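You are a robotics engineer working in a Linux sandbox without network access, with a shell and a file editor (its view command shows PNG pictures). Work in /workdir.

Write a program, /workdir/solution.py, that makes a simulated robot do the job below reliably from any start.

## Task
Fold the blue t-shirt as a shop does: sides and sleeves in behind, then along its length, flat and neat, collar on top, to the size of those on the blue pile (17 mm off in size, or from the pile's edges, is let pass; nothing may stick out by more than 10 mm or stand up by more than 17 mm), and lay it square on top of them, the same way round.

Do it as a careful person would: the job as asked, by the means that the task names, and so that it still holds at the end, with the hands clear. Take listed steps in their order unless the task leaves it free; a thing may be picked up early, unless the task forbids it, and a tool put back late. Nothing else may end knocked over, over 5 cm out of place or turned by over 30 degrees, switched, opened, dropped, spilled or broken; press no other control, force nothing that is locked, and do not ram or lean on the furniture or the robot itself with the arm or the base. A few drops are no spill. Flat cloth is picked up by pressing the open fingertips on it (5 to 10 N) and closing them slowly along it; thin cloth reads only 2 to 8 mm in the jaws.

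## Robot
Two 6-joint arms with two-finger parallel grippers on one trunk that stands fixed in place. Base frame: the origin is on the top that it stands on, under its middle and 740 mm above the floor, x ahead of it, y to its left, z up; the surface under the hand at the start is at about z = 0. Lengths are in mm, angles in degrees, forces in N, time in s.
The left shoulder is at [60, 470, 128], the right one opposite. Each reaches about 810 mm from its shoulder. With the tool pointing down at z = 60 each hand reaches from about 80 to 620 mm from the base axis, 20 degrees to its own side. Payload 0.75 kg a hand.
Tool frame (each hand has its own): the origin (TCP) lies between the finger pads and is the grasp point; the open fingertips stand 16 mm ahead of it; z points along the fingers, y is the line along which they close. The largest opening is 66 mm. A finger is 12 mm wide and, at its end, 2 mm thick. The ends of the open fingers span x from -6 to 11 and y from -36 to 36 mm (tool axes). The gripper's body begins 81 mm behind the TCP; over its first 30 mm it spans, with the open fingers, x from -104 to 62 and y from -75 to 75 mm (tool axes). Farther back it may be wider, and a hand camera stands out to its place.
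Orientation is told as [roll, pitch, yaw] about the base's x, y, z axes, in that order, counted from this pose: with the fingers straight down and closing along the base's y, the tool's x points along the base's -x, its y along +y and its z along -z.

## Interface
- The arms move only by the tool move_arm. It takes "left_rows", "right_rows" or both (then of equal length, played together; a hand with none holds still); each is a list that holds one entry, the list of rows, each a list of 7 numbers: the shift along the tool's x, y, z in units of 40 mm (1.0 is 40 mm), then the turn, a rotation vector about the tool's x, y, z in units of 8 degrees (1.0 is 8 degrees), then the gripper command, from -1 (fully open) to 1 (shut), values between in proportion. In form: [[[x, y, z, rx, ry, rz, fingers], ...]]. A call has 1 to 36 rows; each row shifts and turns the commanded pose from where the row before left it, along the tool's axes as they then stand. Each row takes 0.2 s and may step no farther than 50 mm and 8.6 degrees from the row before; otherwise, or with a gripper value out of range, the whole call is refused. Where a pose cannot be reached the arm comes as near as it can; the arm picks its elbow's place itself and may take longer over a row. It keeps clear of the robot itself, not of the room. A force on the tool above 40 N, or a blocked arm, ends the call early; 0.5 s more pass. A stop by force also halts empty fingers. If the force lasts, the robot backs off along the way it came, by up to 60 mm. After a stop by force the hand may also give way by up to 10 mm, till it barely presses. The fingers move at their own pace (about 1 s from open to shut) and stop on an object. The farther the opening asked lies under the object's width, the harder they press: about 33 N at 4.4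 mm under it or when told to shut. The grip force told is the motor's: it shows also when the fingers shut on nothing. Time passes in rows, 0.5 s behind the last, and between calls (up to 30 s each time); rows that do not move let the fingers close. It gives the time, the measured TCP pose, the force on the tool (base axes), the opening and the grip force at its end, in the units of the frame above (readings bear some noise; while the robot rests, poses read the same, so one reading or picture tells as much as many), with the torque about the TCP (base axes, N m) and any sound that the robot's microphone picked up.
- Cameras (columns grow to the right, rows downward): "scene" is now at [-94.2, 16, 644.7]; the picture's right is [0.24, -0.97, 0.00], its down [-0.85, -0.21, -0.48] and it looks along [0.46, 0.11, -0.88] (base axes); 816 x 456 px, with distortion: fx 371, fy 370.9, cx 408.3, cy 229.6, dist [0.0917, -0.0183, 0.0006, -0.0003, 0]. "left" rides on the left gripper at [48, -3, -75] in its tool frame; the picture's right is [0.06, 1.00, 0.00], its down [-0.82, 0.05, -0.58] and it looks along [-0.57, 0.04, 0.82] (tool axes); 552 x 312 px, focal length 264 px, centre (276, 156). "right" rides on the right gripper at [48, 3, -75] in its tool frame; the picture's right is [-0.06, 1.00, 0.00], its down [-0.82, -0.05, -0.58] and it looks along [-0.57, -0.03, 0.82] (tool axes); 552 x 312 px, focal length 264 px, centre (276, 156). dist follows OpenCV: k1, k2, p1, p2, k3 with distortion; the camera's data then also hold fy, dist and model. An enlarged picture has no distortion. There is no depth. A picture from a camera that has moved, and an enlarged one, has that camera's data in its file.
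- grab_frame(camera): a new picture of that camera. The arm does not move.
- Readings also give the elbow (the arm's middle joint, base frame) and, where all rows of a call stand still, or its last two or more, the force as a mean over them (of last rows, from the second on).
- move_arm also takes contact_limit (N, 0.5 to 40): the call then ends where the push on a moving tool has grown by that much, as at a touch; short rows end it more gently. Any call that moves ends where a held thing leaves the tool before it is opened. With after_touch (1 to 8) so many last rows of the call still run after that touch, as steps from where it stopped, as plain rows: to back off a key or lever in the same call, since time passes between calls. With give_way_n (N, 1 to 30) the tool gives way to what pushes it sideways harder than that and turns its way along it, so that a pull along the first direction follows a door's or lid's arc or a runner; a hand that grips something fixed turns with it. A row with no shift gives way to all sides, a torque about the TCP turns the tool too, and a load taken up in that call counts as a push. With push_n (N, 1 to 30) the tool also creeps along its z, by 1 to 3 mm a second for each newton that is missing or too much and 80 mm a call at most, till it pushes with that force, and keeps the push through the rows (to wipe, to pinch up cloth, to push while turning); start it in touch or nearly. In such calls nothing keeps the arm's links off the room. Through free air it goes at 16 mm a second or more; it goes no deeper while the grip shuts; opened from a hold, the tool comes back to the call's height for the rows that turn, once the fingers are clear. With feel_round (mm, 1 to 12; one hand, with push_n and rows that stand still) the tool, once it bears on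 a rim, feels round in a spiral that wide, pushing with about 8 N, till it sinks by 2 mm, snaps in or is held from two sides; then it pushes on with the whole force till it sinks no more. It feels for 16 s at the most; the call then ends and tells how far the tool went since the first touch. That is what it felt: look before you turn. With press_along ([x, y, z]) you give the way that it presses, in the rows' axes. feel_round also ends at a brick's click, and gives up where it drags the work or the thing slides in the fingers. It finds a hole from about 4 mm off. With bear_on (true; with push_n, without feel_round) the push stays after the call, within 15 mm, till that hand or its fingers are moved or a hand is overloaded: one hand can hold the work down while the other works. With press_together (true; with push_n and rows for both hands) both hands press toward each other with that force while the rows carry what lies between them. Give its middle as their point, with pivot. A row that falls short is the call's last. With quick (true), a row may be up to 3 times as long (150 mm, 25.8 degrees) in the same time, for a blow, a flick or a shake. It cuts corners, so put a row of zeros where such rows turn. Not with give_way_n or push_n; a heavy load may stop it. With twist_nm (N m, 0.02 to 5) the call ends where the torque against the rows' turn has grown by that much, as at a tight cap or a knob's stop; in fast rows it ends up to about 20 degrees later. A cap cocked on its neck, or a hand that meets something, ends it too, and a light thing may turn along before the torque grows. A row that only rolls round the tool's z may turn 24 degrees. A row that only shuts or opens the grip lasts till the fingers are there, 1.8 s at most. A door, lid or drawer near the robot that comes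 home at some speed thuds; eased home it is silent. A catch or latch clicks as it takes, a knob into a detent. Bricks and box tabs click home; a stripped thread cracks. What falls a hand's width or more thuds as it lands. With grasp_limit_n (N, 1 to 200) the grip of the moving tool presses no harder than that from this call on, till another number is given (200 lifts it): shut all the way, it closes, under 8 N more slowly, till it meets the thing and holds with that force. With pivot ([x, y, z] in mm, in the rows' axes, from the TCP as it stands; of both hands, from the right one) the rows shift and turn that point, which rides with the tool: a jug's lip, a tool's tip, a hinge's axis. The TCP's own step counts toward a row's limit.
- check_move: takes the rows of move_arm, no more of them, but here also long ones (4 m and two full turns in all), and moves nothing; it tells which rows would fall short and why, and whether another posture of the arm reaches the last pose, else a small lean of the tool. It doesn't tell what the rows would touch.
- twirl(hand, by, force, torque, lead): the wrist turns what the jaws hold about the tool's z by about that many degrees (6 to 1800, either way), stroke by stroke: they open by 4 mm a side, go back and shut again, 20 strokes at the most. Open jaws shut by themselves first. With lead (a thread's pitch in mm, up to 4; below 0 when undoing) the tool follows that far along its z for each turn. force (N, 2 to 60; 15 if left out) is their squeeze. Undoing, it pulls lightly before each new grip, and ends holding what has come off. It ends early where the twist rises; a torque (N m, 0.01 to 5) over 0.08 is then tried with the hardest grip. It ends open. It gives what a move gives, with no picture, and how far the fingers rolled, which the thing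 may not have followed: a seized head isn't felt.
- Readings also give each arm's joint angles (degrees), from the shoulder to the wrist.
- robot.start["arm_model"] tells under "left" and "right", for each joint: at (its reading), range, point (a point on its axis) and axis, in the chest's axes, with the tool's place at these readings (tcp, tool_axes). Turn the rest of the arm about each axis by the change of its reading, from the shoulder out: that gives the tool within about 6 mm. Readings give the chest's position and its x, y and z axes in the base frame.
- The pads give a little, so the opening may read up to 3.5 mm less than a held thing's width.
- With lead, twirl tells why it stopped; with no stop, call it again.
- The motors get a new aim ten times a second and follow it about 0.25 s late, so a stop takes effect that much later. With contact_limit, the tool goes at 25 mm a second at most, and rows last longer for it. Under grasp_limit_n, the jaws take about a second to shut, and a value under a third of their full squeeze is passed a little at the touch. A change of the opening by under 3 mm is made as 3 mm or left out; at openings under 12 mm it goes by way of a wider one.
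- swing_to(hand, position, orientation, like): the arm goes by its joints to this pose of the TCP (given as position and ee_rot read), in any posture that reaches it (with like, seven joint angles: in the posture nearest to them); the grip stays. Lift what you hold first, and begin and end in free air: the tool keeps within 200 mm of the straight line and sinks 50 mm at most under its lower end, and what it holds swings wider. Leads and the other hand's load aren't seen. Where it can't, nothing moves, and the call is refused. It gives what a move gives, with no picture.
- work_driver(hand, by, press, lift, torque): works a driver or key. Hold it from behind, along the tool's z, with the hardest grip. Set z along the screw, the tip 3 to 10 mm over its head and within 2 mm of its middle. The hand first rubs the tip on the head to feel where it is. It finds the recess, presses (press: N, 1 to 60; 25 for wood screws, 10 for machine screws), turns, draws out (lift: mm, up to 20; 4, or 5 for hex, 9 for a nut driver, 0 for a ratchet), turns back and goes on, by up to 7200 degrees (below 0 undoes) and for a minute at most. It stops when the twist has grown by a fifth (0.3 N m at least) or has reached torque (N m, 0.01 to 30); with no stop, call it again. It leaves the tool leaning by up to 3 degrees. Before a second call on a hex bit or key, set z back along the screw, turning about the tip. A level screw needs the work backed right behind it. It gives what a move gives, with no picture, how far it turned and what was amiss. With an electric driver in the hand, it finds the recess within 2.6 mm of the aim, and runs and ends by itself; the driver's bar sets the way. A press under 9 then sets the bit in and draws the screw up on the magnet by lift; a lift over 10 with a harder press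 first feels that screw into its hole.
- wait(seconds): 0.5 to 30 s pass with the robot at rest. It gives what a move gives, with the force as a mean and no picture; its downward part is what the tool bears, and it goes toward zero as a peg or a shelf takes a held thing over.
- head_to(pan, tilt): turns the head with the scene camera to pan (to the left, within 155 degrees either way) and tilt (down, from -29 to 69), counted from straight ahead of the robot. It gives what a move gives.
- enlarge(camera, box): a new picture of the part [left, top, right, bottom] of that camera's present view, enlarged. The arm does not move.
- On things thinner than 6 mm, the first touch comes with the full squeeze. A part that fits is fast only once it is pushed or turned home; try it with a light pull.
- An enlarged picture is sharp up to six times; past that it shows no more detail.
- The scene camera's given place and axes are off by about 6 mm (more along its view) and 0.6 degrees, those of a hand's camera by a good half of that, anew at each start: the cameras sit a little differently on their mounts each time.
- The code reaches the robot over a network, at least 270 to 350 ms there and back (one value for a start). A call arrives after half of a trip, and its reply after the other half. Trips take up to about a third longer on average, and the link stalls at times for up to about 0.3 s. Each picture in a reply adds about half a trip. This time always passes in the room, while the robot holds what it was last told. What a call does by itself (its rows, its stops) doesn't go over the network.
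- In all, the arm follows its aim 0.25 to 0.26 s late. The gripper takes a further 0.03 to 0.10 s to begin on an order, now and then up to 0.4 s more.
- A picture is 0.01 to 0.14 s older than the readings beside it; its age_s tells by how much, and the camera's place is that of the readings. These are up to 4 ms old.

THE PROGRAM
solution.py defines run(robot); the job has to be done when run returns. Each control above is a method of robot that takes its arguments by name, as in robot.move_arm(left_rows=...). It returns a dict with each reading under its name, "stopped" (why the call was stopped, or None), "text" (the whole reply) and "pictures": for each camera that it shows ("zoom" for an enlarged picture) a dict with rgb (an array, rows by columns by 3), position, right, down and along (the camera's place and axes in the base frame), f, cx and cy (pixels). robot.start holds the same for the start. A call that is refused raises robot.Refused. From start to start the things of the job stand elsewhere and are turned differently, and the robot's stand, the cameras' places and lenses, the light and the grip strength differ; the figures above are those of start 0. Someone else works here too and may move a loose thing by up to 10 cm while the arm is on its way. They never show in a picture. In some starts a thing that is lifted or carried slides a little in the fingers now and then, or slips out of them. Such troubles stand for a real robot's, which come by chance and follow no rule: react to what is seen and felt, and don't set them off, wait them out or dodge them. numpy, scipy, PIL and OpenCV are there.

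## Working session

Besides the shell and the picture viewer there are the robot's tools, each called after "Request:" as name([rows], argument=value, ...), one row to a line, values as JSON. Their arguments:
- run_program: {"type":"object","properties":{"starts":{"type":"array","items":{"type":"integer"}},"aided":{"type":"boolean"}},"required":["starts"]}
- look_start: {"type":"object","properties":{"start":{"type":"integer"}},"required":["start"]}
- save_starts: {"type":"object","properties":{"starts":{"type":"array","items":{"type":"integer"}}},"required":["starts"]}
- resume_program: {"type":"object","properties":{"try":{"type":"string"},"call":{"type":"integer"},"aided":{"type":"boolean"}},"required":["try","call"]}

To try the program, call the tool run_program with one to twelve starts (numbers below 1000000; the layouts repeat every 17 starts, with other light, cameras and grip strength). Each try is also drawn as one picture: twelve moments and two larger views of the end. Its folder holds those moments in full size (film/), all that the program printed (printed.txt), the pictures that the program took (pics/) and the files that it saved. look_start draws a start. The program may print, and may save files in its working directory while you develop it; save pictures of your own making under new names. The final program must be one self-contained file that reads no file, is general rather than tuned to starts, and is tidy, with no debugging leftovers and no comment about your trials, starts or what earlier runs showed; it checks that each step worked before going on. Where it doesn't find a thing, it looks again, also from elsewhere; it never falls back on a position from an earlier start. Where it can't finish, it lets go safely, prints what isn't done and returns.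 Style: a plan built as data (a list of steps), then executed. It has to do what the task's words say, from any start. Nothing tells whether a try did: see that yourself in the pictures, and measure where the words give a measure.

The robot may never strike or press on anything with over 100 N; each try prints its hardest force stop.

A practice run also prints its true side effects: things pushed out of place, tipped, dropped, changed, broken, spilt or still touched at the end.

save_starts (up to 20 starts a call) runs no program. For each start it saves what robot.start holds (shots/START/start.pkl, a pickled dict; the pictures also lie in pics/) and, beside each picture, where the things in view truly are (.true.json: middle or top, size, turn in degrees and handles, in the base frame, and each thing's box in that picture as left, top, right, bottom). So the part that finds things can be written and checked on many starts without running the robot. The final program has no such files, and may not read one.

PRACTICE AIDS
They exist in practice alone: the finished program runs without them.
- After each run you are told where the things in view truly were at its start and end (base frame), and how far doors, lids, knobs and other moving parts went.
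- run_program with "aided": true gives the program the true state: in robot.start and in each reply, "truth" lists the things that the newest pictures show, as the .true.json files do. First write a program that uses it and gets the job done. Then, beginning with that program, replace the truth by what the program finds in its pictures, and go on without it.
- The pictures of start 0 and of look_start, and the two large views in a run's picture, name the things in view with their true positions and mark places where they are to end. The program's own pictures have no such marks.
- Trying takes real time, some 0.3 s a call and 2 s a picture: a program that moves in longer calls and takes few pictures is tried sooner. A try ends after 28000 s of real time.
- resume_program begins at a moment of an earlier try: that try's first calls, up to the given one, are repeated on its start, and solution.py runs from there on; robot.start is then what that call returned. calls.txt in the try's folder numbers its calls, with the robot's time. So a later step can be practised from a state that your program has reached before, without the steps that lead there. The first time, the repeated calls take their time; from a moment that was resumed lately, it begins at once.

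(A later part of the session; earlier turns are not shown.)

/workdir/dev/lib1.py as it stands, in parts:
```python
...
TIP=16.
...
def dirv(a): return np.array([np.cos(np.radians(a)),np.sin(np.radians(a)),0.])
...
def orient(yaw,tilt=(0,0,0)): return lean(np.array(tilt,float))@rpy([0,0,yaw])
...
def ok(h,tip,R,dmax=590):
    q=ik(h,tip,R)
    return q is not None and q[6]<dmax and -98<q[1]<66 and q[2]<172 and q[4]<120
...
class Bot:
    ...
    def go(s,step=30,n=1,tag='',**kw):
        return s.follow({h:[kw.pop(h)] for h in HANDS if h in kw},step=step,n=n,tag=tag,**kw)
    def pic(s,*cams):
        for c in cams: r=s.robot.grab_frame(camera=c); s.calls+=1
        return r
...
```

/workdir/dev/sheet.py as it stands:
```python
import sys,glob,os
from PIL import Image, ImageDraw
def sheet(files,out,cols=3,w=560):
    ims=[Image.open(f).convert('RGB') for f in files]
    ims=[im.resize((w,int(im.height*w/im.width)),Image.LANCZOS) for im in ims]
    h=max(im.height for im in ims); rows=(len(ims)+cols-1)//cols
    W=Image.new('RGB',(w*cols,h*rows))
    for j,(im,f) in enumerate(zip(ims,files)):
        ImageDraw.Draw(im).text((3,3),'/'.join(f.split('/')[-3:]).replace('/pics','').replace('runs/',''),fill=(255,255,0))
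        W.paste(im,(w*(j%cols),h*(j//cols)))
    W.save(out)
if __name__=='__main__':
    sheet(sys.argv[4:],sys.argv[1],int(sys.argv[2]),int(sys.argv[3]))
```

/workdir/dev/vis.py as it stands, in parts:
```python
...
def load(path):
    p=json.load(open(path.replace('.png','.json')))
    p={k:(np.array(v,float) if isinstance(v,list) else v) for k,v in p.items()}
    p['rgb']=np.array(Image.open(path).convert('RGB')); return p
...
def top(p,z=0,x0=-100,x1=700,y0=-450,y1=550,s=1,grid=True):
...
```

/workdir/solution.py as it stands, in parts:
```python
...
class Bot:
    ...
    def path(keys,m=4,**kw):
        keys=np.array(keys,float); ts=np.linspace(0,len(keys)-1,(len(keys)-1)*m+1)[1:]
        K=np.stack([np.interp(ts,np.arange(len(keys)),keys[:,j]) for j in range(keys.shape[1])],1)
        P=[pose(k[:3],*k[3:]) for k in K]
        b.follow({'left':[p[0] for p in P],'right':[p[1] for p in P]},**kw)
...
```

```bash
cd /workdir; for s in 0 1 4; do grep -E "^\[|tip=|reach|warn|tilt [0-9]" runs/003_start$s/printed.txt | cut -c1-230 | head -24; grep -o "real=[0-9.]*" runs/003_start$s/printed.txt | cut -d= -f2 | paste -sd+ | python3 -c "print(eval(input()))"; done; python3 dev/sheet.py /tmp/s.png 3 620 $(for k in 1 2 3 4 5 6; do for s in 0 1 4; do ls runs/003_start$s/pics/*scene.png | sed -n $((k+1))p; done; done)
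```

```text
tilt 16 [ 93.9033628  -14.04696705   0.        ] [423.19015001 -54.71896927   0.        ]
[2] over n=13 {} real=3.9 cmd={'left': ([423.19, -54.72, 70.0], [0.0, -16.0, -58.089], 34.0), 'right': ([93.9, -14.05, 70.0], [-0.0, 20.0, 6.911], 34.0)} t=5.3 stop=None
   left tip=[423.2, -55.1, 65.0] r=[0.4, -15.2, -58.1] F=[-13.0, 18.1, -2.7] w=33.3 gf=0.0 q=[55.2, 56.6, 0.0, 27.7, 0.4, 80.5, -2.9]
   right tip=[98.9, -18.5, 63.1] r=[-1.1, 19.0, 6.8] F=[-2.6, -11.6, -1.7] w=33.3 gf=0.0 q=[76.9, 27.9, 0.0, 81.2, 17.8, 79.2, 65.2]
[5] hover n=3 {} real=5.0 cmd={'left': ([423.19, -54.72, 14.0], [0.0, -16.0, -58.089], 34.0), 'right': ([93.9, -14.05, 14.0], [-0.0, 20.0, 6.911], 34.0)} t=7.8 stop=None
   left tip=[424.5, -55.2, 10.1] r=[0.4, -15.3, -58.2] F=[10.6, -16.0, 6.8] w=33.3 gf=0.0 q=[55.1, 56.7, 0.0, 38.0, 0.5, 70.0, -3.2]
   right tip=[99.9, -15.8, 11.3] r=[-0.8, 18.9, 6.7] F=[0.1, 1.3, 2.5] w=33.3 gf=0.1 q=[76.8, 32.1, 0.0, 84.6, 18.4, 71.6, 62.8]
[6] press n=3 {} real=18.9 cmd={'left': ([422.26, -54.36, -8.0], [0.0, -16.0, -58.089], 34.0), 'right': ([89.72, -12.8, -8.0], [-0.0, 20.0, 6.911], 34.0)} t=8.9 stop=None
   left tip=[425.2, -56.0, 10.1] r=[0.4, -16.0, -58.2] F=[9.9, -13.6, 9.9] w=33.3 gf=0.1 q=[55.1, 56.2, 0.0, 39.2, 0.5, 68.7, -3.2]
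   right tip=[99.8, -15.8, 7.2] r=[-0.8, 18.9, 6.6] F=[1.0, 2.4, 3.4] w=33.3 gf=0.0 q=[76.8, 32.5, 0.0, 84.8, 18.5, 71.1, 62.7]
right hand out of reach, approached as far as the arm can: row 1 (row 1: the arm would meet the robot's body; short by 4.0 mm and 0.0 degrees)
[7] press n=1 {} real=19.3 cmd={'left': ([422.26, -54.36, -11.51], [0.0, -16.0, -58.089], 34.0), 'right': ([89.72, -12.8, -13.49], [-0.0, 20.0, 6.911], 34.0)} t=10.0 stop=None
   left tip=[425.8, -56.9, 10.3] r=[0.5, -16.5, -58.2] F=[8.9, -12.7, 12.5] w=33.3 gf=0.1 q=[55.1, 55.9, 0.0, 39.7, 0.5, 67.9, -3.2]
   right tip=[99.8, -15.7, 2.0] r=[-0.7, 18.9, 6.6] F=[0.0, 1.2, 4.1] w=33.3 gf=0.1 q=[76.8, 33.0, 0.0, 85.1, 18.6, 70.2, 62.4]
[8] press n=1 {} real=16.6 cmd={'left': ([422.26, -54.36, -12.68], [0.0, -16.0, -58.089], 34.0), 'right': ([89.72, -12.8, -18.35], [-0.0, 20.0, 6.911], 34.0)} t=11.0 stop=None
   left tip=[425.9, -57.0, 10.3] r=[0.5, -16.6, -58.2] F=[6.5, -8.8, 12.1] w=33.3 gf=0.1 q=[55.1, 55.8, 0.0, 39.9, 0.5, 67.7, -3.2]
   right tip=[99.7, -14.3, 0.9] r=[-0.3, 18.9, 6.9] F=[0.6, 0.9, 9.2] w=33.0 gf=0.0 q=[76.8, 33.1, 0.0, 85.2, 18.8, 69.8, 62.1]
[11] close n=6 {} real=107.2 cmd={'left': ([422.26, -54.36, -12.68], [0.0, -16.0, -58.089], 0.0), 'right': ([89.72, -12.8, -18.35], [-0.0, 20.0, 6.911], 0.0)} t=20.4 stop=None
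   left tip=[423.7, -58.6, 8.5] r=[0.7, -16.7, -58.6] F=[-1.5, -0.7, 8.5] w=1.8 gf=33.3 q=[55.4, 55.7, 0.0, 40.5, 0.2, 67.1, -3.1]
   right tip=[98.1, -13.3, -0.1] r=[0.0, 19.3, 6.6] F=[2.4, 7.1, 9.8] w=0.0 gf=22.6 q=[76.8, 33.1, 0.0, 85.4, 19.5, 69.4, 62.0]
[14] lift n=14 {} real=35.9 cmd={'left': ([448.11, 266.49, 329.7], [-1.827, -5.716, -9.909], 0.0), 'right': ([260.0, 10.0, 250.0], [2.165, -9.765, 54.815], 0.0)} t=24.9 stop=None
   left tip=[455.4, 263.0, 330.8] r=[-1.0, -4.3, -10.3] F=[1.3, -0.1, -5.5] w=1.8 gf=33.2 q=[27.8, 26.4, 0.0, 27.8, -0.4, 121.5, 17.1]
   right tip=[264.2, 10.9, 249.7] r=[0.9, -7.3, 54.8] F=[0.6, 1.9, -3.9] w=0.0 gf=22.6 q=[67.3, 35.6, 0.0, 29.5, -0.7, 107.6, 12.1]
[16] hang n=12 {} real=20.8 cmd={'left': ([560.0, 318.0, 510.0], [-51.479, -41.079, 45.478], 0.0), 'right': ([560.0, 0.0, 430.0], [-73.737, -42.063, 122.17], 0.0)} t=28.9 stop=None
357.40000000000003
tilt 36 [ 100.56929074 -102.45262197    0.        ] [ 430.93397208 -133.16381413    0.        ]
[2] over n=14 {} real=3.1 cmd={'left': ([430.93, -133.16, 70.0], [0.0, -36.0, -56.359], 34.0), 'right': ([100.57, -102.45, 70.0], [-0.0, 20.0, 8.641], 34.0)} t=5.3 stop=None
   left tip=[431.0, -130.5, 65.6] r=[0.9, -35.2, -57.0] F=[-11.3, 20.9, -1.4] w=33.6 gf=0.1 q=[58.9, 55.9, 0.0, 35.0, -2.4, 54.0, 2.9]
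   right tip=[105.2, -106.0, 64.2] r=[-1.3, 19.6, 8.6] F=[-3.1, -8.5, -0.2] w=33.1 gf=0.0 q=[73.0, 14.0, 0.0, 103.3, 17.8, 73.5, 57.5]
[5] hover n=3 {} real=1.5 cmd={'left': ([430.93, -133.16, 14.0], [0.0, -36.0, -56.359], 34.0), 'right': ([100.57, -102.45, 14.0], [-0.0, 20.0, 8.641], 34.0)} t=7.6 stop=None
   left tip=[431.4, -131.3, 14.8] r=[0.8, -35.7, -57.1] F=[0.8, -3.2, 3.4] w=33.6 gf=0.1 q=[58.8, 57.5, 0.0, 41.9, -2.5, 45.0, 3.1]
   right tip=[106.2, -103.2, 14.0] r=[-0.4, 19.3, 8.7] F=[1.0, 1.9, 4.2] w=33.1 gf=0.1 q=[73.0, 18.8, 0.0, 106.9, 19.0, 64.6, 54.4]
[6] press n=3 {} real=17.0 cmd={'left': ([430.64, -134.46, -8.0], [0.0, -36.0, -56.359], 34.0), 'right': ([96.64, -101.92, -8.0], [-0.0, 20.0, 8.641], 34.0)} t=9.0 stop=None
   left tip=[433.9, -134.7, 5.4] r=[0.8, -37.0, -57.2] F=[-2.3, 2.0, 9.9] w=33.4 gf=0.0 q=[58.8, 58.3, 0.0, 42.6, -2.7, 42.1, 3.2]
   right tip=[104.1, -99.0, 2.0] r=[0.9, 19.2, 9.2] F=[1.5, -3.3, 20.9] w=32.4 gf=0.1 q=[73.2, 20.1, 0.0, 107.7, 20.2, 61.6, 52.9]
[7] press n=1 {} real=21.4 cmd={'left': ([430.64, -134.46, -8.45], [0.0, -36.0, -56.359], 34.0), 'right': ([96.64, -101.92, -2.0], [-0.0, 20.0, 8.641], 34.0)} t=10.0 stop=None
   left tip=[434.0, -135.0, 5.6] r=[0.8, -37.2, -57.3] F=[-1.1, 0.5, 11.0] w=33.4 gf=0.1 q=[58.8, 58.3, 0.0, 42.6, -2.7, 42.0, 3.2]
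   right tip=[103.8, -98.9, 2.1] r=[0.9, 19.3, 8.9] F=[0.7, -1.7, 13.4] w=32.9 gf=0.0 q=[73.1, 20.0, 0.0, 107.7, 20.3, 61.6, 53.2]
[10] close n=6 {} real=98.9 cmd={'left': ([430.64, -134.46, -8.45], [0.0, -36.0, -56.359], 0.0), 'right': ([96.64, -101.92, -2.0], [-0.0, 20.0, 8.641], 0.0)} t=18.1 stop=None
   left tip=[438.2, -133.1, 5.1] r=[1.0, -37.2, -56.7] F=[-5.7, 8.9, 8.2] w=4.3 gf=3.8 q=[58.6, 58.6, 0.0, 42.3, -3.2, 42.0, 3.9]
   right tip=[102.0, -98.0, 2.7] r=[0.6, 19.2, 8.4] F=[-0.6, 0.6, 10.4] w=5.5 gf=4.1 q=[73.5, 20.1, 0.0, 107.6, 20.2, 61.7, 54.1]
[13] lift n=16 {} real=47.6 cmd={'left': ([448.11, 266.49, 329.7], [-1.827, -5.716, -9.909], 0.0), 'right': ([260.0, 10.0, 250.0], [2.165, -9.765, 54.815], 0.0)} t=23.1 stop=None
   left tip=[451.8, 263.7, 319.3] r=[-1.0, -4.5, -10.4] F=[5.0, -2.5, -0.8] w=2.6 gf=31.3 q=[28.0, 21.3, 0.0, 39.0, -0.4, 115.1, 17.3]
   right tip=[259.8, 8.3, 238.2] r=[1.1, -8.2, 54.7] F=[-3.8, -8.6, -5.9] w=2.9 gf=30.6 q=[67.6, 30.4, 0.0, 41.2, -0.7, 100.3, 12.6]
[15] hang n=12 {} real=21.5 cmd={'left': ([560.0, 318.0, 510.0], [-51.479, -41.079, 45.478], 0.0), 'right': ([560.0, 0.0, 430.0], [-73.737, -42.063, 122.17], 0.0)} t=26.8 stop=None
   left tip=[555.2, 316.9, 508.7] r=[-50.8, -40.8, 44.7] F=[-5.3, 0.2, -3.6] w=2.4 gf=30.8 q=[17.1, 8.0, 0.0, 41.5, 0.1, 69.1, 41.8]
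   right tip=[561.4, 2.2, 424.3] r=[-72.2, -41.3, 121.3] F=[-12.0, -11.1, -9.2] w=2.9 gf=31.0 q=[43.3, 30.1, 0.0, 37.1, -0.2, 36.1, -47.2]
[17] lay n=11 {} real=19.2 cmd={'left': ([336.11, 318.0, 308.78], [0.0, 0.0, 25.0], 0.0), 'right': ([350.0, 0.0, 230.0], [-7.459, -11.881, 90.777], 0.0)} t=30.3 stop=None
   left tip=[340.1, 318.0, 306.9] r=[0.6, 0.2, 24.9] F=[9.5, -5.7, 7.2] w=2.4 gf=31.0 q=[28.6, -4.6, 0.0, 77.0, -0.2, 108.3, 53.4]
337.8
tilt 4 [123.25126382  -0.72125378   0.        ] [453.62343349  29.9092785    0.        ]
[2] over n=9 {} real=2.0 cmd={'left': ([453.62, 29.91, 70.0], [0.0, -4.0, -45.75], 34.0), 'right': ([123.25, -0.72, 70.0], [-0.0, 20.0, 19.25], 34.0)} t=4.1 stop=None
   left tip=[452.4, 31.0, 68.5] r=[0.5, -3.4, -45.7] F=[-12.4, 13.9, -1.9] w=34.2 gf=0.1 q=[48.5, 54.0, 0.0, 30.8, -0.7, 91.9, 2.7]
   right tip=[125.1, 0.7, 68.4] r=[-0.3, 19.5, 19.2] F=[2.4, 7.9, 1.1] w=34.6 gf=0.0 q=[75.0, 35.0, 0.0, 68.1, 15.9, 88.6, 53.7]
[5] hover n=3 {} real=1.7 cmd={'left': ([453.62, 29.91, 14.0], [-0.0, -4.0, -45.75], 34.0), 'right': ([123.25, -0.72, 14.0], [0.0, 20.0, 19.25], 34.0)} t=6.5 stop=None
   left tip=[452.9, 30.8, 10.0] r=[0.5, -3.4, -45.7] F=[7.0, -8.5, 1.9] w=34.2 gf=0.1 q=[48.4, 54.2, 0.0, 41.5, -0.7, 81.0, 2.8]
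   right tip=[125.2, 2.3, 20.2] r=[0.5, 19.2, 19.6] F=[0.4, 0.9, 3.0] w=34.6 gf=0.0 q=[75.0, 37.8, 0.0, 72.7, 16.3, 80.7, 51.2]
[6] press n=3 {} real=6.6 cmd={'left': ([454.16, 29.27, -8.0], [-0.0, -4.0, -45.75], 34.0), 'right': ([121.89, -2.81, -8.0], [0.0, 20.0, 19.25], 34.0)} t=8.0 stop=None
   left tip=[456.0, 27.3, 2.1] r=[0.5, -4.7, -45.9] F=[2.7, -3.6, 10.1] w=33.9 gf=0.0 q=[48.4, 54.5, 0.0, 42.6, -0.7, 78.3, 2.6]
   right tip=[124.3, 0.8, -0.7] r=[0.6, 19.2, 19.5] F=[-0.1, 2.2, 6.3] w=34.6 gf=0.0 q=[75.0, 38.9, 0.0, 74.8, 16.6, 77.4, 50.3]
[7] press n=1 {} real=22.5 cmd={'left': ([454.16, 29.27, -7.01], [-0.0, -4.0, -45.75], 34.0), 'right': ([121.89, -2.81, -11.33], [-0.0, 20.0, 19.25], 34.0)} t=9.5 stop=None
   left tip=[456.1, 27.1, 2.0] r=[0.4, -4.7, -45.9] F=[-5.7, 5.4, 9.7] w=33.9 gf=0.0 q=[48.4, 54.5, 0.0, 42.6, -0.7, 78.2, 2.6]
   right tip=[124.2, 1.4, -1.0] r=[1.0, 19.3, 19.1] F=[3.2, 6.2, 12.6] w=33.9 gf=0.8 q=[74.8, 38.8, 0.0, 75.1, 16.9, 77.0, 50.5]
[8] press n=1 {} real=14.3 cmd={'left': ([454.16, 29.27, -6.38], [-0.0, -4.0, -45.75], 34.0), 'right': ([121.89, -2.81, -8.99], [0.0, 20.0, 19.25], 34.0)} t=10.6 stop=None
   left tip=[456.1, 27.1, 2.0] r=[0.4, -4.7, -45.9] F=[-4.5, 4.3, 8.8] w=33.9 gf=0.1 q=[48.4, 54.5, 0.0, 42.6, -0.7, 78.2, 2.6]
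   right tip=[124.2, 1.4, -1.0] r=[1.0, 19.3, 19.1] F=[0.3, -1.7, 9.3] w=33.9 gf=0.2 q=[74.8, 38.8, 0.0, 75.1, 16.9, 77.0, 50.5]
[11] close n=6 {} real=102.9 cmd={'left': ([454.16, 29.27, -6.38], [-0.0, -4.0, -45.75], 0.0), 'right': ([121.89, -2.81, -8.99], [0.0, 20.0, 19.25], 0.0)} t=20.1 stop=None
   left tip=[454.8, 25.4, 1.6] r=[0.2, -4.7, -45.9] F=[-9.0, 8.1, 8.3] w=2.9 gf=28.7 q=[48.5, 54.7, 0.0, 42.2, -0.4, 78.4, 2.7]
   right tip=[123.2, 1.4, -1.5] r=[1.0, 19.3, 19.4] F=[0.7, 1.0, 6.1] w=3.5 gf=28.5 q=[75.0, 38.9, 0.0, 75.1, 16.9, 76.9, 50.3]
[14] lift n=12 {} real=47.2 cmd={'left': ([448.11, 266.49, 329.7], [-1.827, -5.716, -9.909], 0.0), 'right': ([260.0, 10.0, 250.0], [2.165, -9.765, 54.815], 0.0)} t=24.5 stop=None
   left tip=[450.8, 261.5, 322.9] r=[-1.4, -4.9, -10.6] F=[6.5, -4.5, 1.5] w=2.9 gf=28.7 q=[28.1, 21.6, 0.0, 37.8, -0.1, 115.5, 17.4]
   right tip=[258.5, 10.6, 238.5] r=[1.9, -7.9, 54.6] F=[2.3, 4.5, -2.6] w=3.2 gf=29.1 q=[67.5, 31.1, 0.0, 39.9, 0.2, 100.9, 12.8]
[16] hang n=12 {} real=33.3 cmd={'left': ([560.0, 318.0, 510.0], [-51.479, -41.079, 45.478], 0.0), 'right': ([560.0, 0.0, 430.0], [-73.737, -42.063, 122.17], 0.0)} t=28.4 stop=None
   left tip=[558.9, 316.7, 508.7] r=[-51.1, -40.8, 45.0] F=[-4.7, 0.9, -5.4] w=2.9 gf=29.2 q=[17.0, 8.9, 0.0, 40.2, 0.3, 69.3, 41.8]
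402.59999999999997
```

View /tmp/s.png

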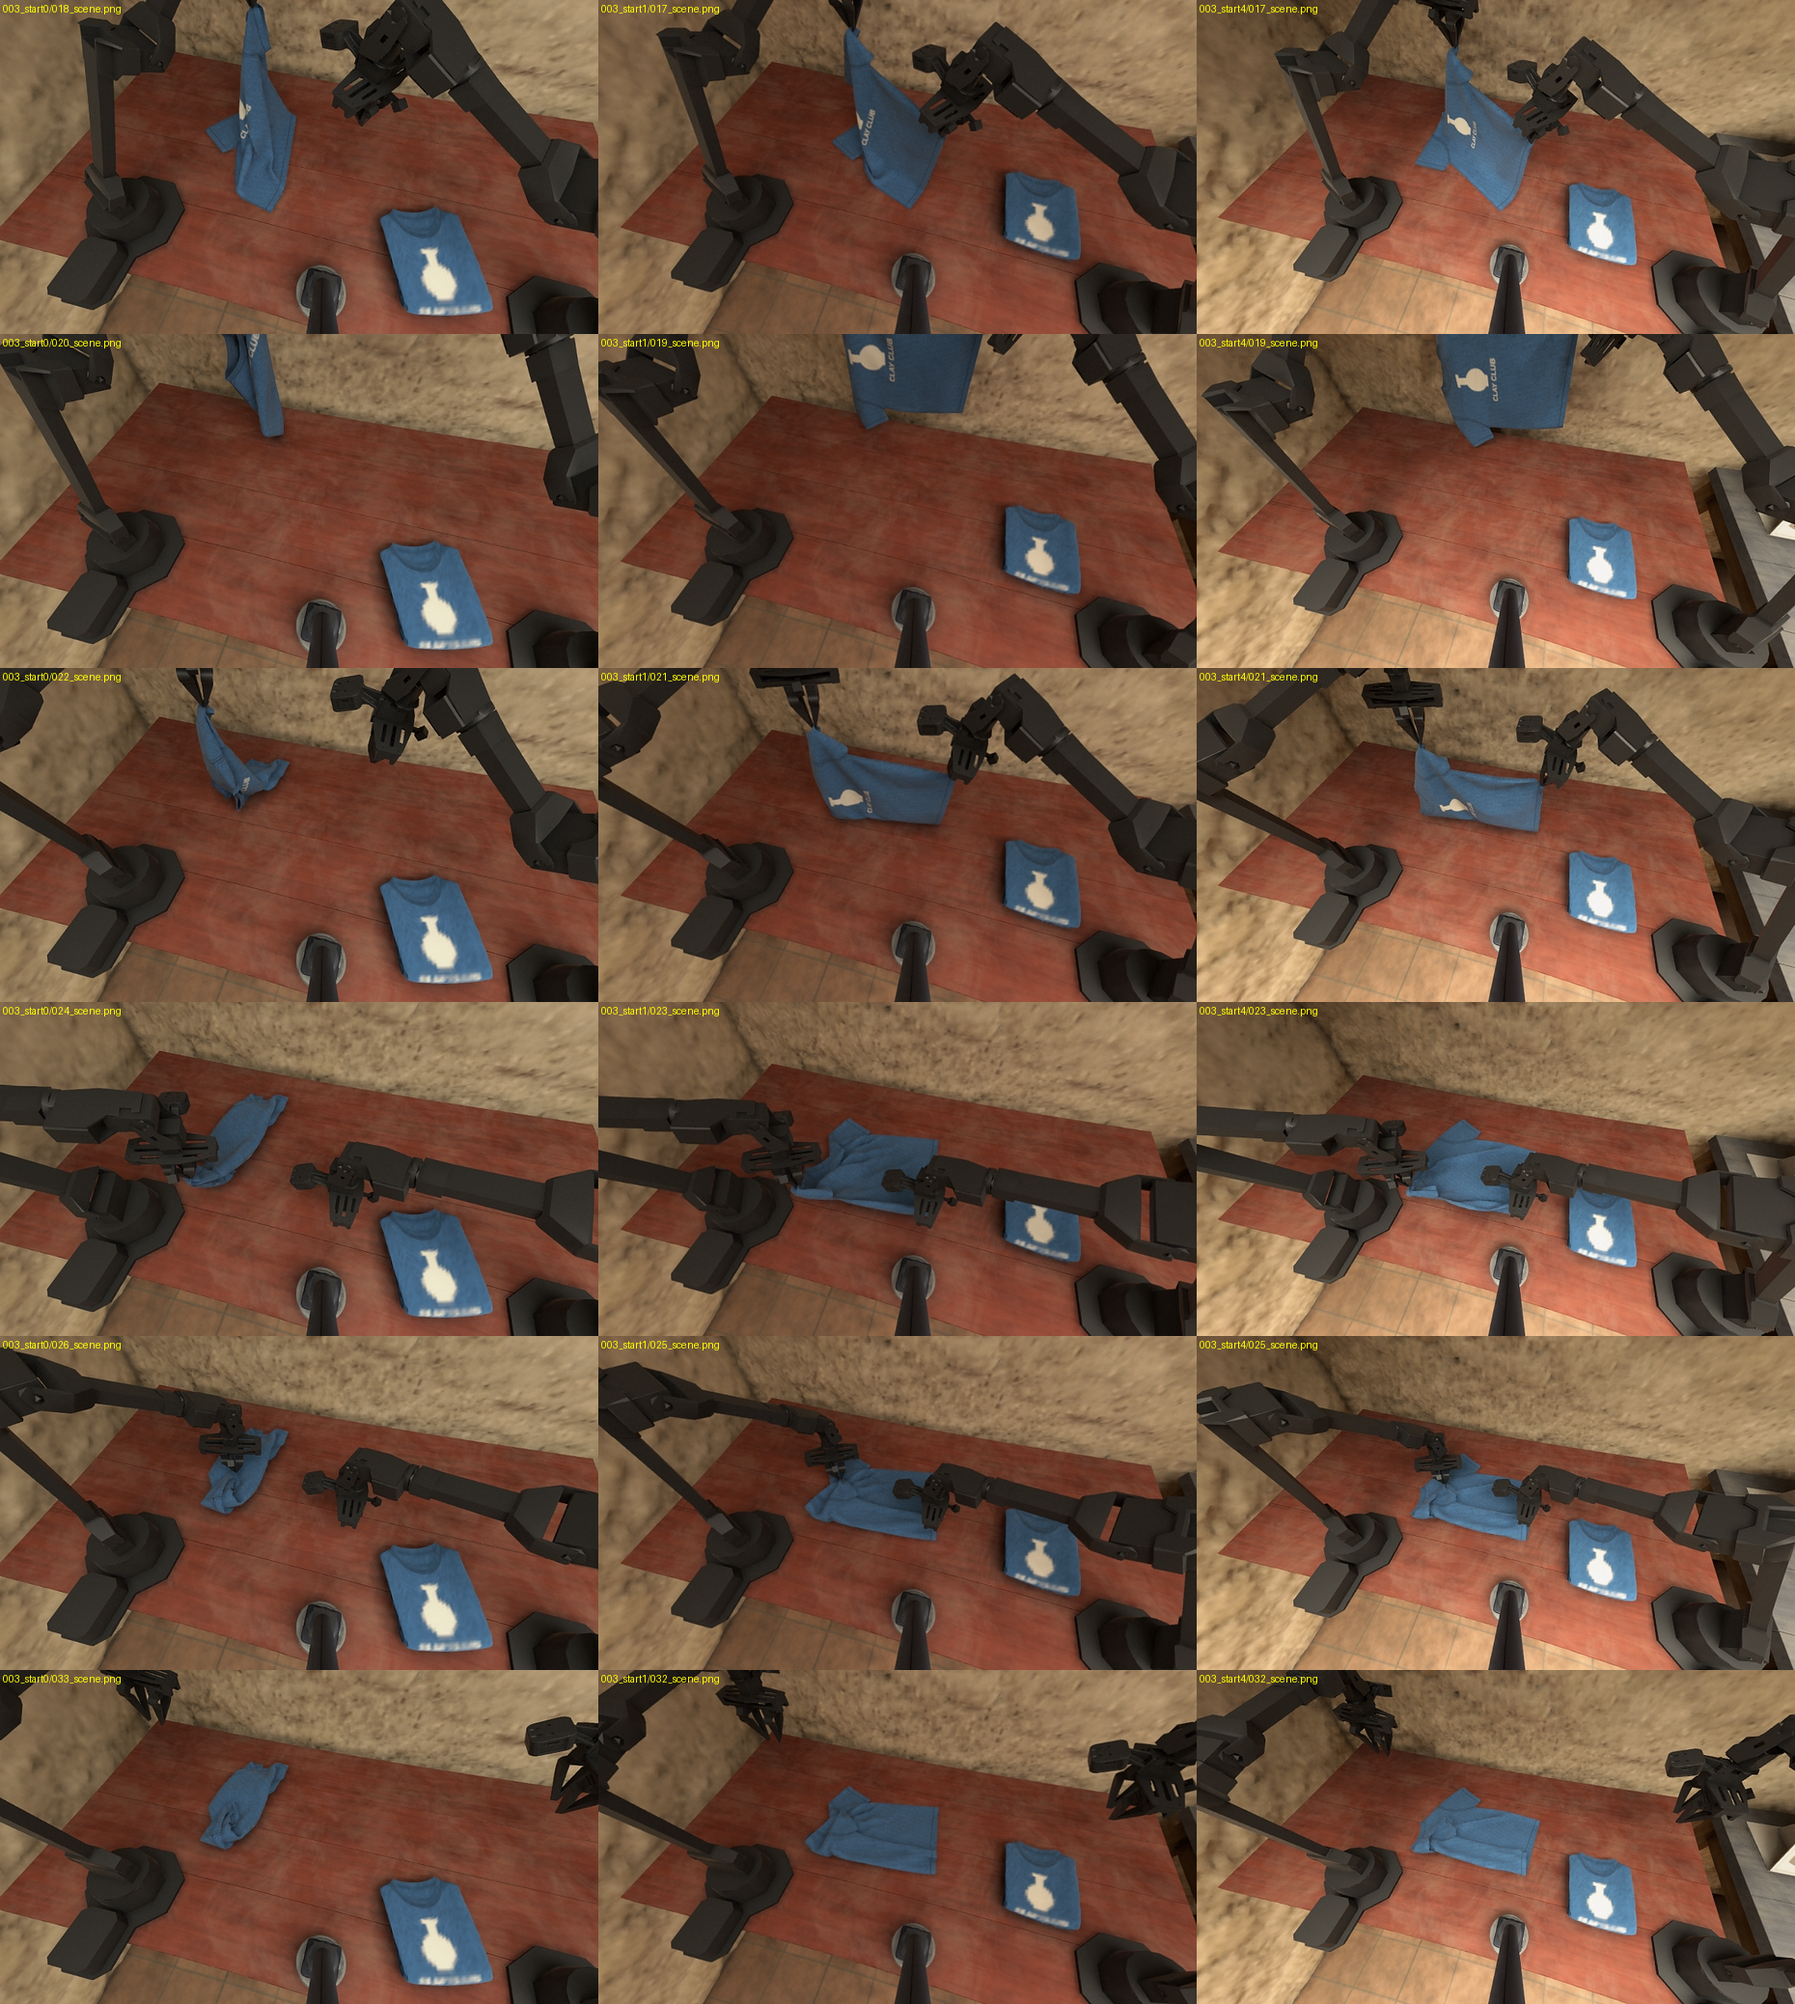

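```bash
cd /workdir; python3 dev/sheet.py /tmp/s.png 6 320 $(for s in 0 1 4; do ls runs/003_start$s/pics/*{left,right}.png | sort | sed -n 3,8p; done); cat > dev/tops.py <<'E'
import sys; sys.path.insert(0,'/workdir/dev')
from vis import *
box=[float(a) for a in sys.argv[1].split(',')]; cols=int(sys.argv[2]); ims=[]
for f in sys.argv[3:]:
    im=top(load(f),z=box[5] if len(box)>5 else 5,x0=box[0],x1=box[1],y0=box[2],y1=box[3],s=box[4])
    cv2.putText(im,'/'.join(f.split('/')[-3::2]),(30,im.shape[0]-6),0,.45,(255,255,255)); ims.append(im)
while len(ims)%cols: ims.append(ims[0]*0)
Image.fromarray(np.vstack([np.hstack(ims[i:i+cols]) for i in range(0,len(ims),cols)])).save('/tmp/t.png')
E
python3 dev/tops.py 100,600,-100,500,0.8 2 runs/003_start{1,4}/pics/032_scene.png; sed -n 1,14p runs/003_start1/calls.txt
```

```text
1 1.2 s head_to
2 5.3 s move_arm
3 5.6 s grab_frame
4 6.1 s grab_frame
5 7.6 s move_arm
6 9.0 s move_arm
7 10.0 s move_arm
8 10.3 s grab_frame
9 10.7 s grab_frame
10 18.1 s move_arm
11 18.4 s grab_frame
12 18.8 s grab_frame
13 23.1 s move_arm
14 23.4 s grab_frame
```

View /tmp/s.png

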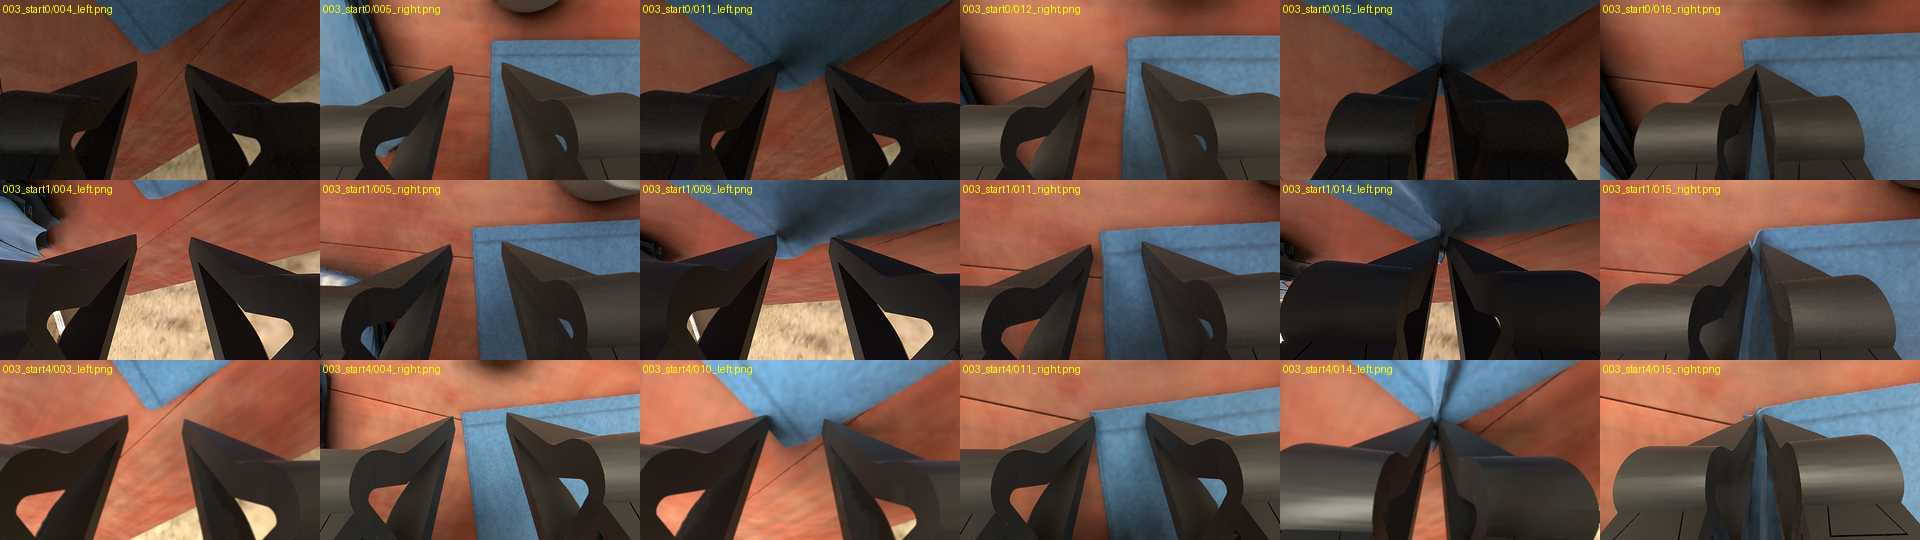

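View /tmp/t.png

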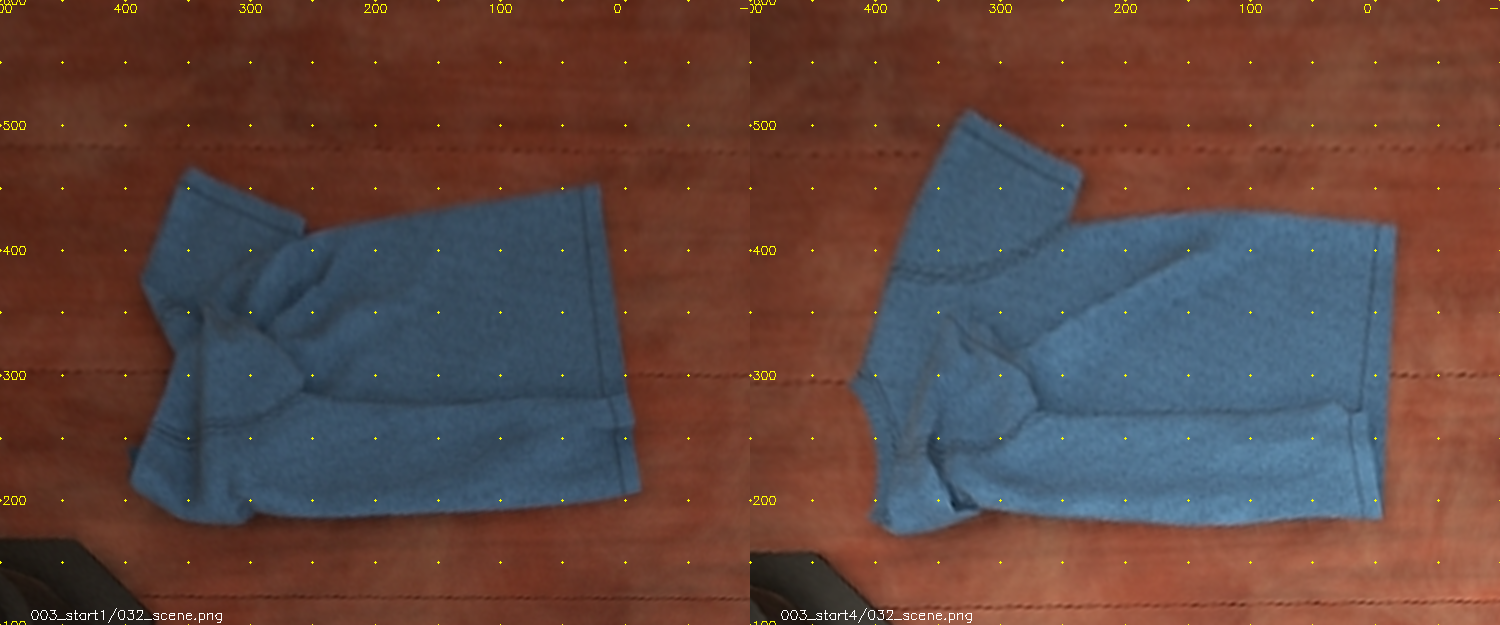

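```bash
cd /workdir; cat dev/lib1.py > solution.py; cat >> solution.py <<'E'
def run(robot):
    b=Bot(robot)
    robot.head_to(pan=-30,tilt=66)
    r=robot.grab_frame(camera='scene'); p=r['pictures']['scene']
    def box(c,h):
        d=np.array(c)-p['position']; x=p['cx']+p['f']*(d@p['right'])/(d@p['along']); y=p['cy']+p['f']*(d@p['down'])/(d@p['along'])
        return [int(x-h*1.8),int(y-h),int(x+h*1.8),int(y+h)]
    robot.enlarge(camera='scene',box=box([72,-223,40],95))
    b.go(left=([250,100,200],orient(-50),30),right=([330,-230,170],orient(0,(-30,0,0)),66),step=45)
    b.pic('right','scene')
    b.go(right=([300,-520,200],orient(0),66),step=45)
    def check(h,poses):
        rows=[]; R=b.R[h]; C=b.p[h]-R[:,2]*TIP
        for p,Q in poses:
            D=np.array(p)-Q[:,2]*TIP
            rows.append([*map(float,R.T@(D-C)/40),*map(float,Rot.from_matrix(R.T@Q).as_rotvec(degrees=True)/8),0.5]); R,C=Q,D
        try: return robot.check_move(**{h+'_rows':[rows]})
        except robot.Refused as e: return {'text':'REFUSED '+str(e)}
    r=check('left',[([x,0,20],orient(0)) for x in range(250,60,-10)]); print(r)
    for yaw in (0,45,90,-90,-135):
        for z in (20,250):
            r=check('left',[([x,0,z],orient(yaw)) for x in range(250,50,-20)]); print('down',yaw,z,r['text'])
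    for tilt in (20,35,50):
        r=check('left',[([x,0,5],orient(0,(-tilt,0,0))) for x in range(200,0,-20)]); print('tilt',tilt,r['text'])
    for z in (65,280):
      for az in (-90,-110,-130,-150):
        for tilt in (45,60,75):
          for yaw in (0,-90):
            R=orient(az+yaw,dirv(az)*tilt)
            P=[([x,-170,z],R) for x in range(200,-80,-20)]
            r=check('left',[([250,0,z+50],R)]+P); print('pile',z,az,tilt,yaw,[x[0][0] for x in P if ok('left',np.array(x[0]),R,603)][-1:],r['text'][:420])
E
```

```text
(no output)
```

Request:
run_program(starts=[16], aided=true)

```text
start 16: the program ran to its end; ended at 30 s after 69 calls; force stops 0; side effects: none; picture: runs/004_start16/film.png
truly, at the start (base frame, mm): blue t-shirt middle [248.0, 188.0, 2.0], its own corners (two of the hem, then the upper outer ends) [[-29.0, 258.0, 2.0], [94.0, -52.0, 2.0], [447.0, -4.0, 3.0], [261.0, 465.0, 3.0]], the middle of its top edge [436.0, 263.0, 2.0], 100% lying open; folded blue t-shirt middle [72.0, -223.0, 31.0], turned -72.0 degrees; folded blue t-shirt middle [85.0, -224.0, 10.0], turned -74.0 degrees
truly, at the end (base frame, mm): blue t-shirt middle [248.0, 188.0, 2.0], its own corners (two of the hem, then the upper outer ends) [[-29.0, 258.0, 2.0], [94.0, -52.0, 2.0], [447.0, -4.0, 3.0], [261.0, 465.0, 3.0]], the middle of its top edge [436.0, 263.0, 2.0], 100% lying open; folded blue t-shirt middle [72.0, -223.0, 31.0], turned -72.0 degrees; folded blue t-shirt middle [85.0, -224.0, 10.0], turned -74.0 degrees
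by 100.0 mm and 0.0 degrees; no clear posture reaches the last pose from here)
pile 280 -130 45 -90 [] left hand would fall short: row 2, 3, 4, 5, 6, 7, 8, 9, 10, 11, 12, 13, 14, 15 (row 2: the arm is stretched; short by 101.0 mm and 0.0 degrees; no clear posture reaches the last pose from here)
pile 280 -130 60 0 [-60] left hand would fall short: row 2, 3, 10, 11, 12, 13, 14, 15 (row 2: the arm is stretched; short by 29.0 mm and 0.0 degrees; no clear posture reaches the last pose from here)
pile 280 -130 60 -90 [-60] left hand would fall short: row 2, 3, 10, 11, 12, 13, 14, 15 (row 2: the arm is stretched; short by 27.0 mm and 0.0 degrees; no clear posture reaches the last pose from here)
pile 280 -130 75 0 [-60] left hand would fall short: row 11, 12, 13, 14, 15 (row 11: the arm would meet the robot's body; short by 21.0 mm and 0.0 degrees; no clear posture reaches the last pose from here)
pile 280 -130 75 -90 [-60] left hand would fall short: row 1, 2, 11, 12, 13, 14, 15 (row 1: joint 6 at its end (1 is at the shoulder); short by 6.0 mm and 8.0 degrees; no clear posture reaches the last pose from here)
pile 280 -150 45 0 [] left hand would fall short: row 1, 2, 3, 4, 5, 6, 7, 8, 9, 10, 11, 12, 13, 14, 15 (row 1: the arm is stretched; short by 13.0 mm and 8.0 degrees; no clear posture reaches the last pose from here)
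pile 280 -150 45 -90 [] left hand would fall short: row 1, 2, 3, 4, 5, 6, 7, 8, 9, 10, 11, 12, 13, 14, 15 (row 1: joint 5 at its end (1 is at the shoulder); short by 110.0 mm and 118.0 degrees; no clear posture reaches the last pose from here)
pile 280 -150 60 0 [] left hand would fall short: row 2, 3, 4, 5, 6, 7, 8, 9, 10, 11, 12, 13, 14, 15 (row 2: the arm is stretched; short by 175.0 mm and 0.0 degrees; no clear posture reaches the last pose from here)
pile 280 -150 60 -90 [] left hand would fall short: row 1, 2, 3, 4, 5, 6, 7, 8, 9, 10, 11, 12, 13, 14, 15 (row 1: joint 5 at its end (1 is at the shoulder); short by 117.0 mm and 129.0 degrees; no clear posture reaches the last pose from here)
pile 280 -150 75 0 [-60] left hand would fall short: row 2, 3, 4, 5, 6, 7, 8, 12, 13, 14, 15 (row 2: the arm is stretched; short by 115.0 mm and 0.0 degrees; no clear posture reaches the last pose from here)
pile 280 -150 75 -90 [-60] left hand would fall short: row 1, 2, 3, 4, 5, 6, 7, 8, 9, 10, 11, 12, 13, 14, 15 (row 1: joint 5 at its end (1 is at the shoulder); short by 120.0 mm and 136.0 degrees; no clear posture reaches the last pose from here)
```

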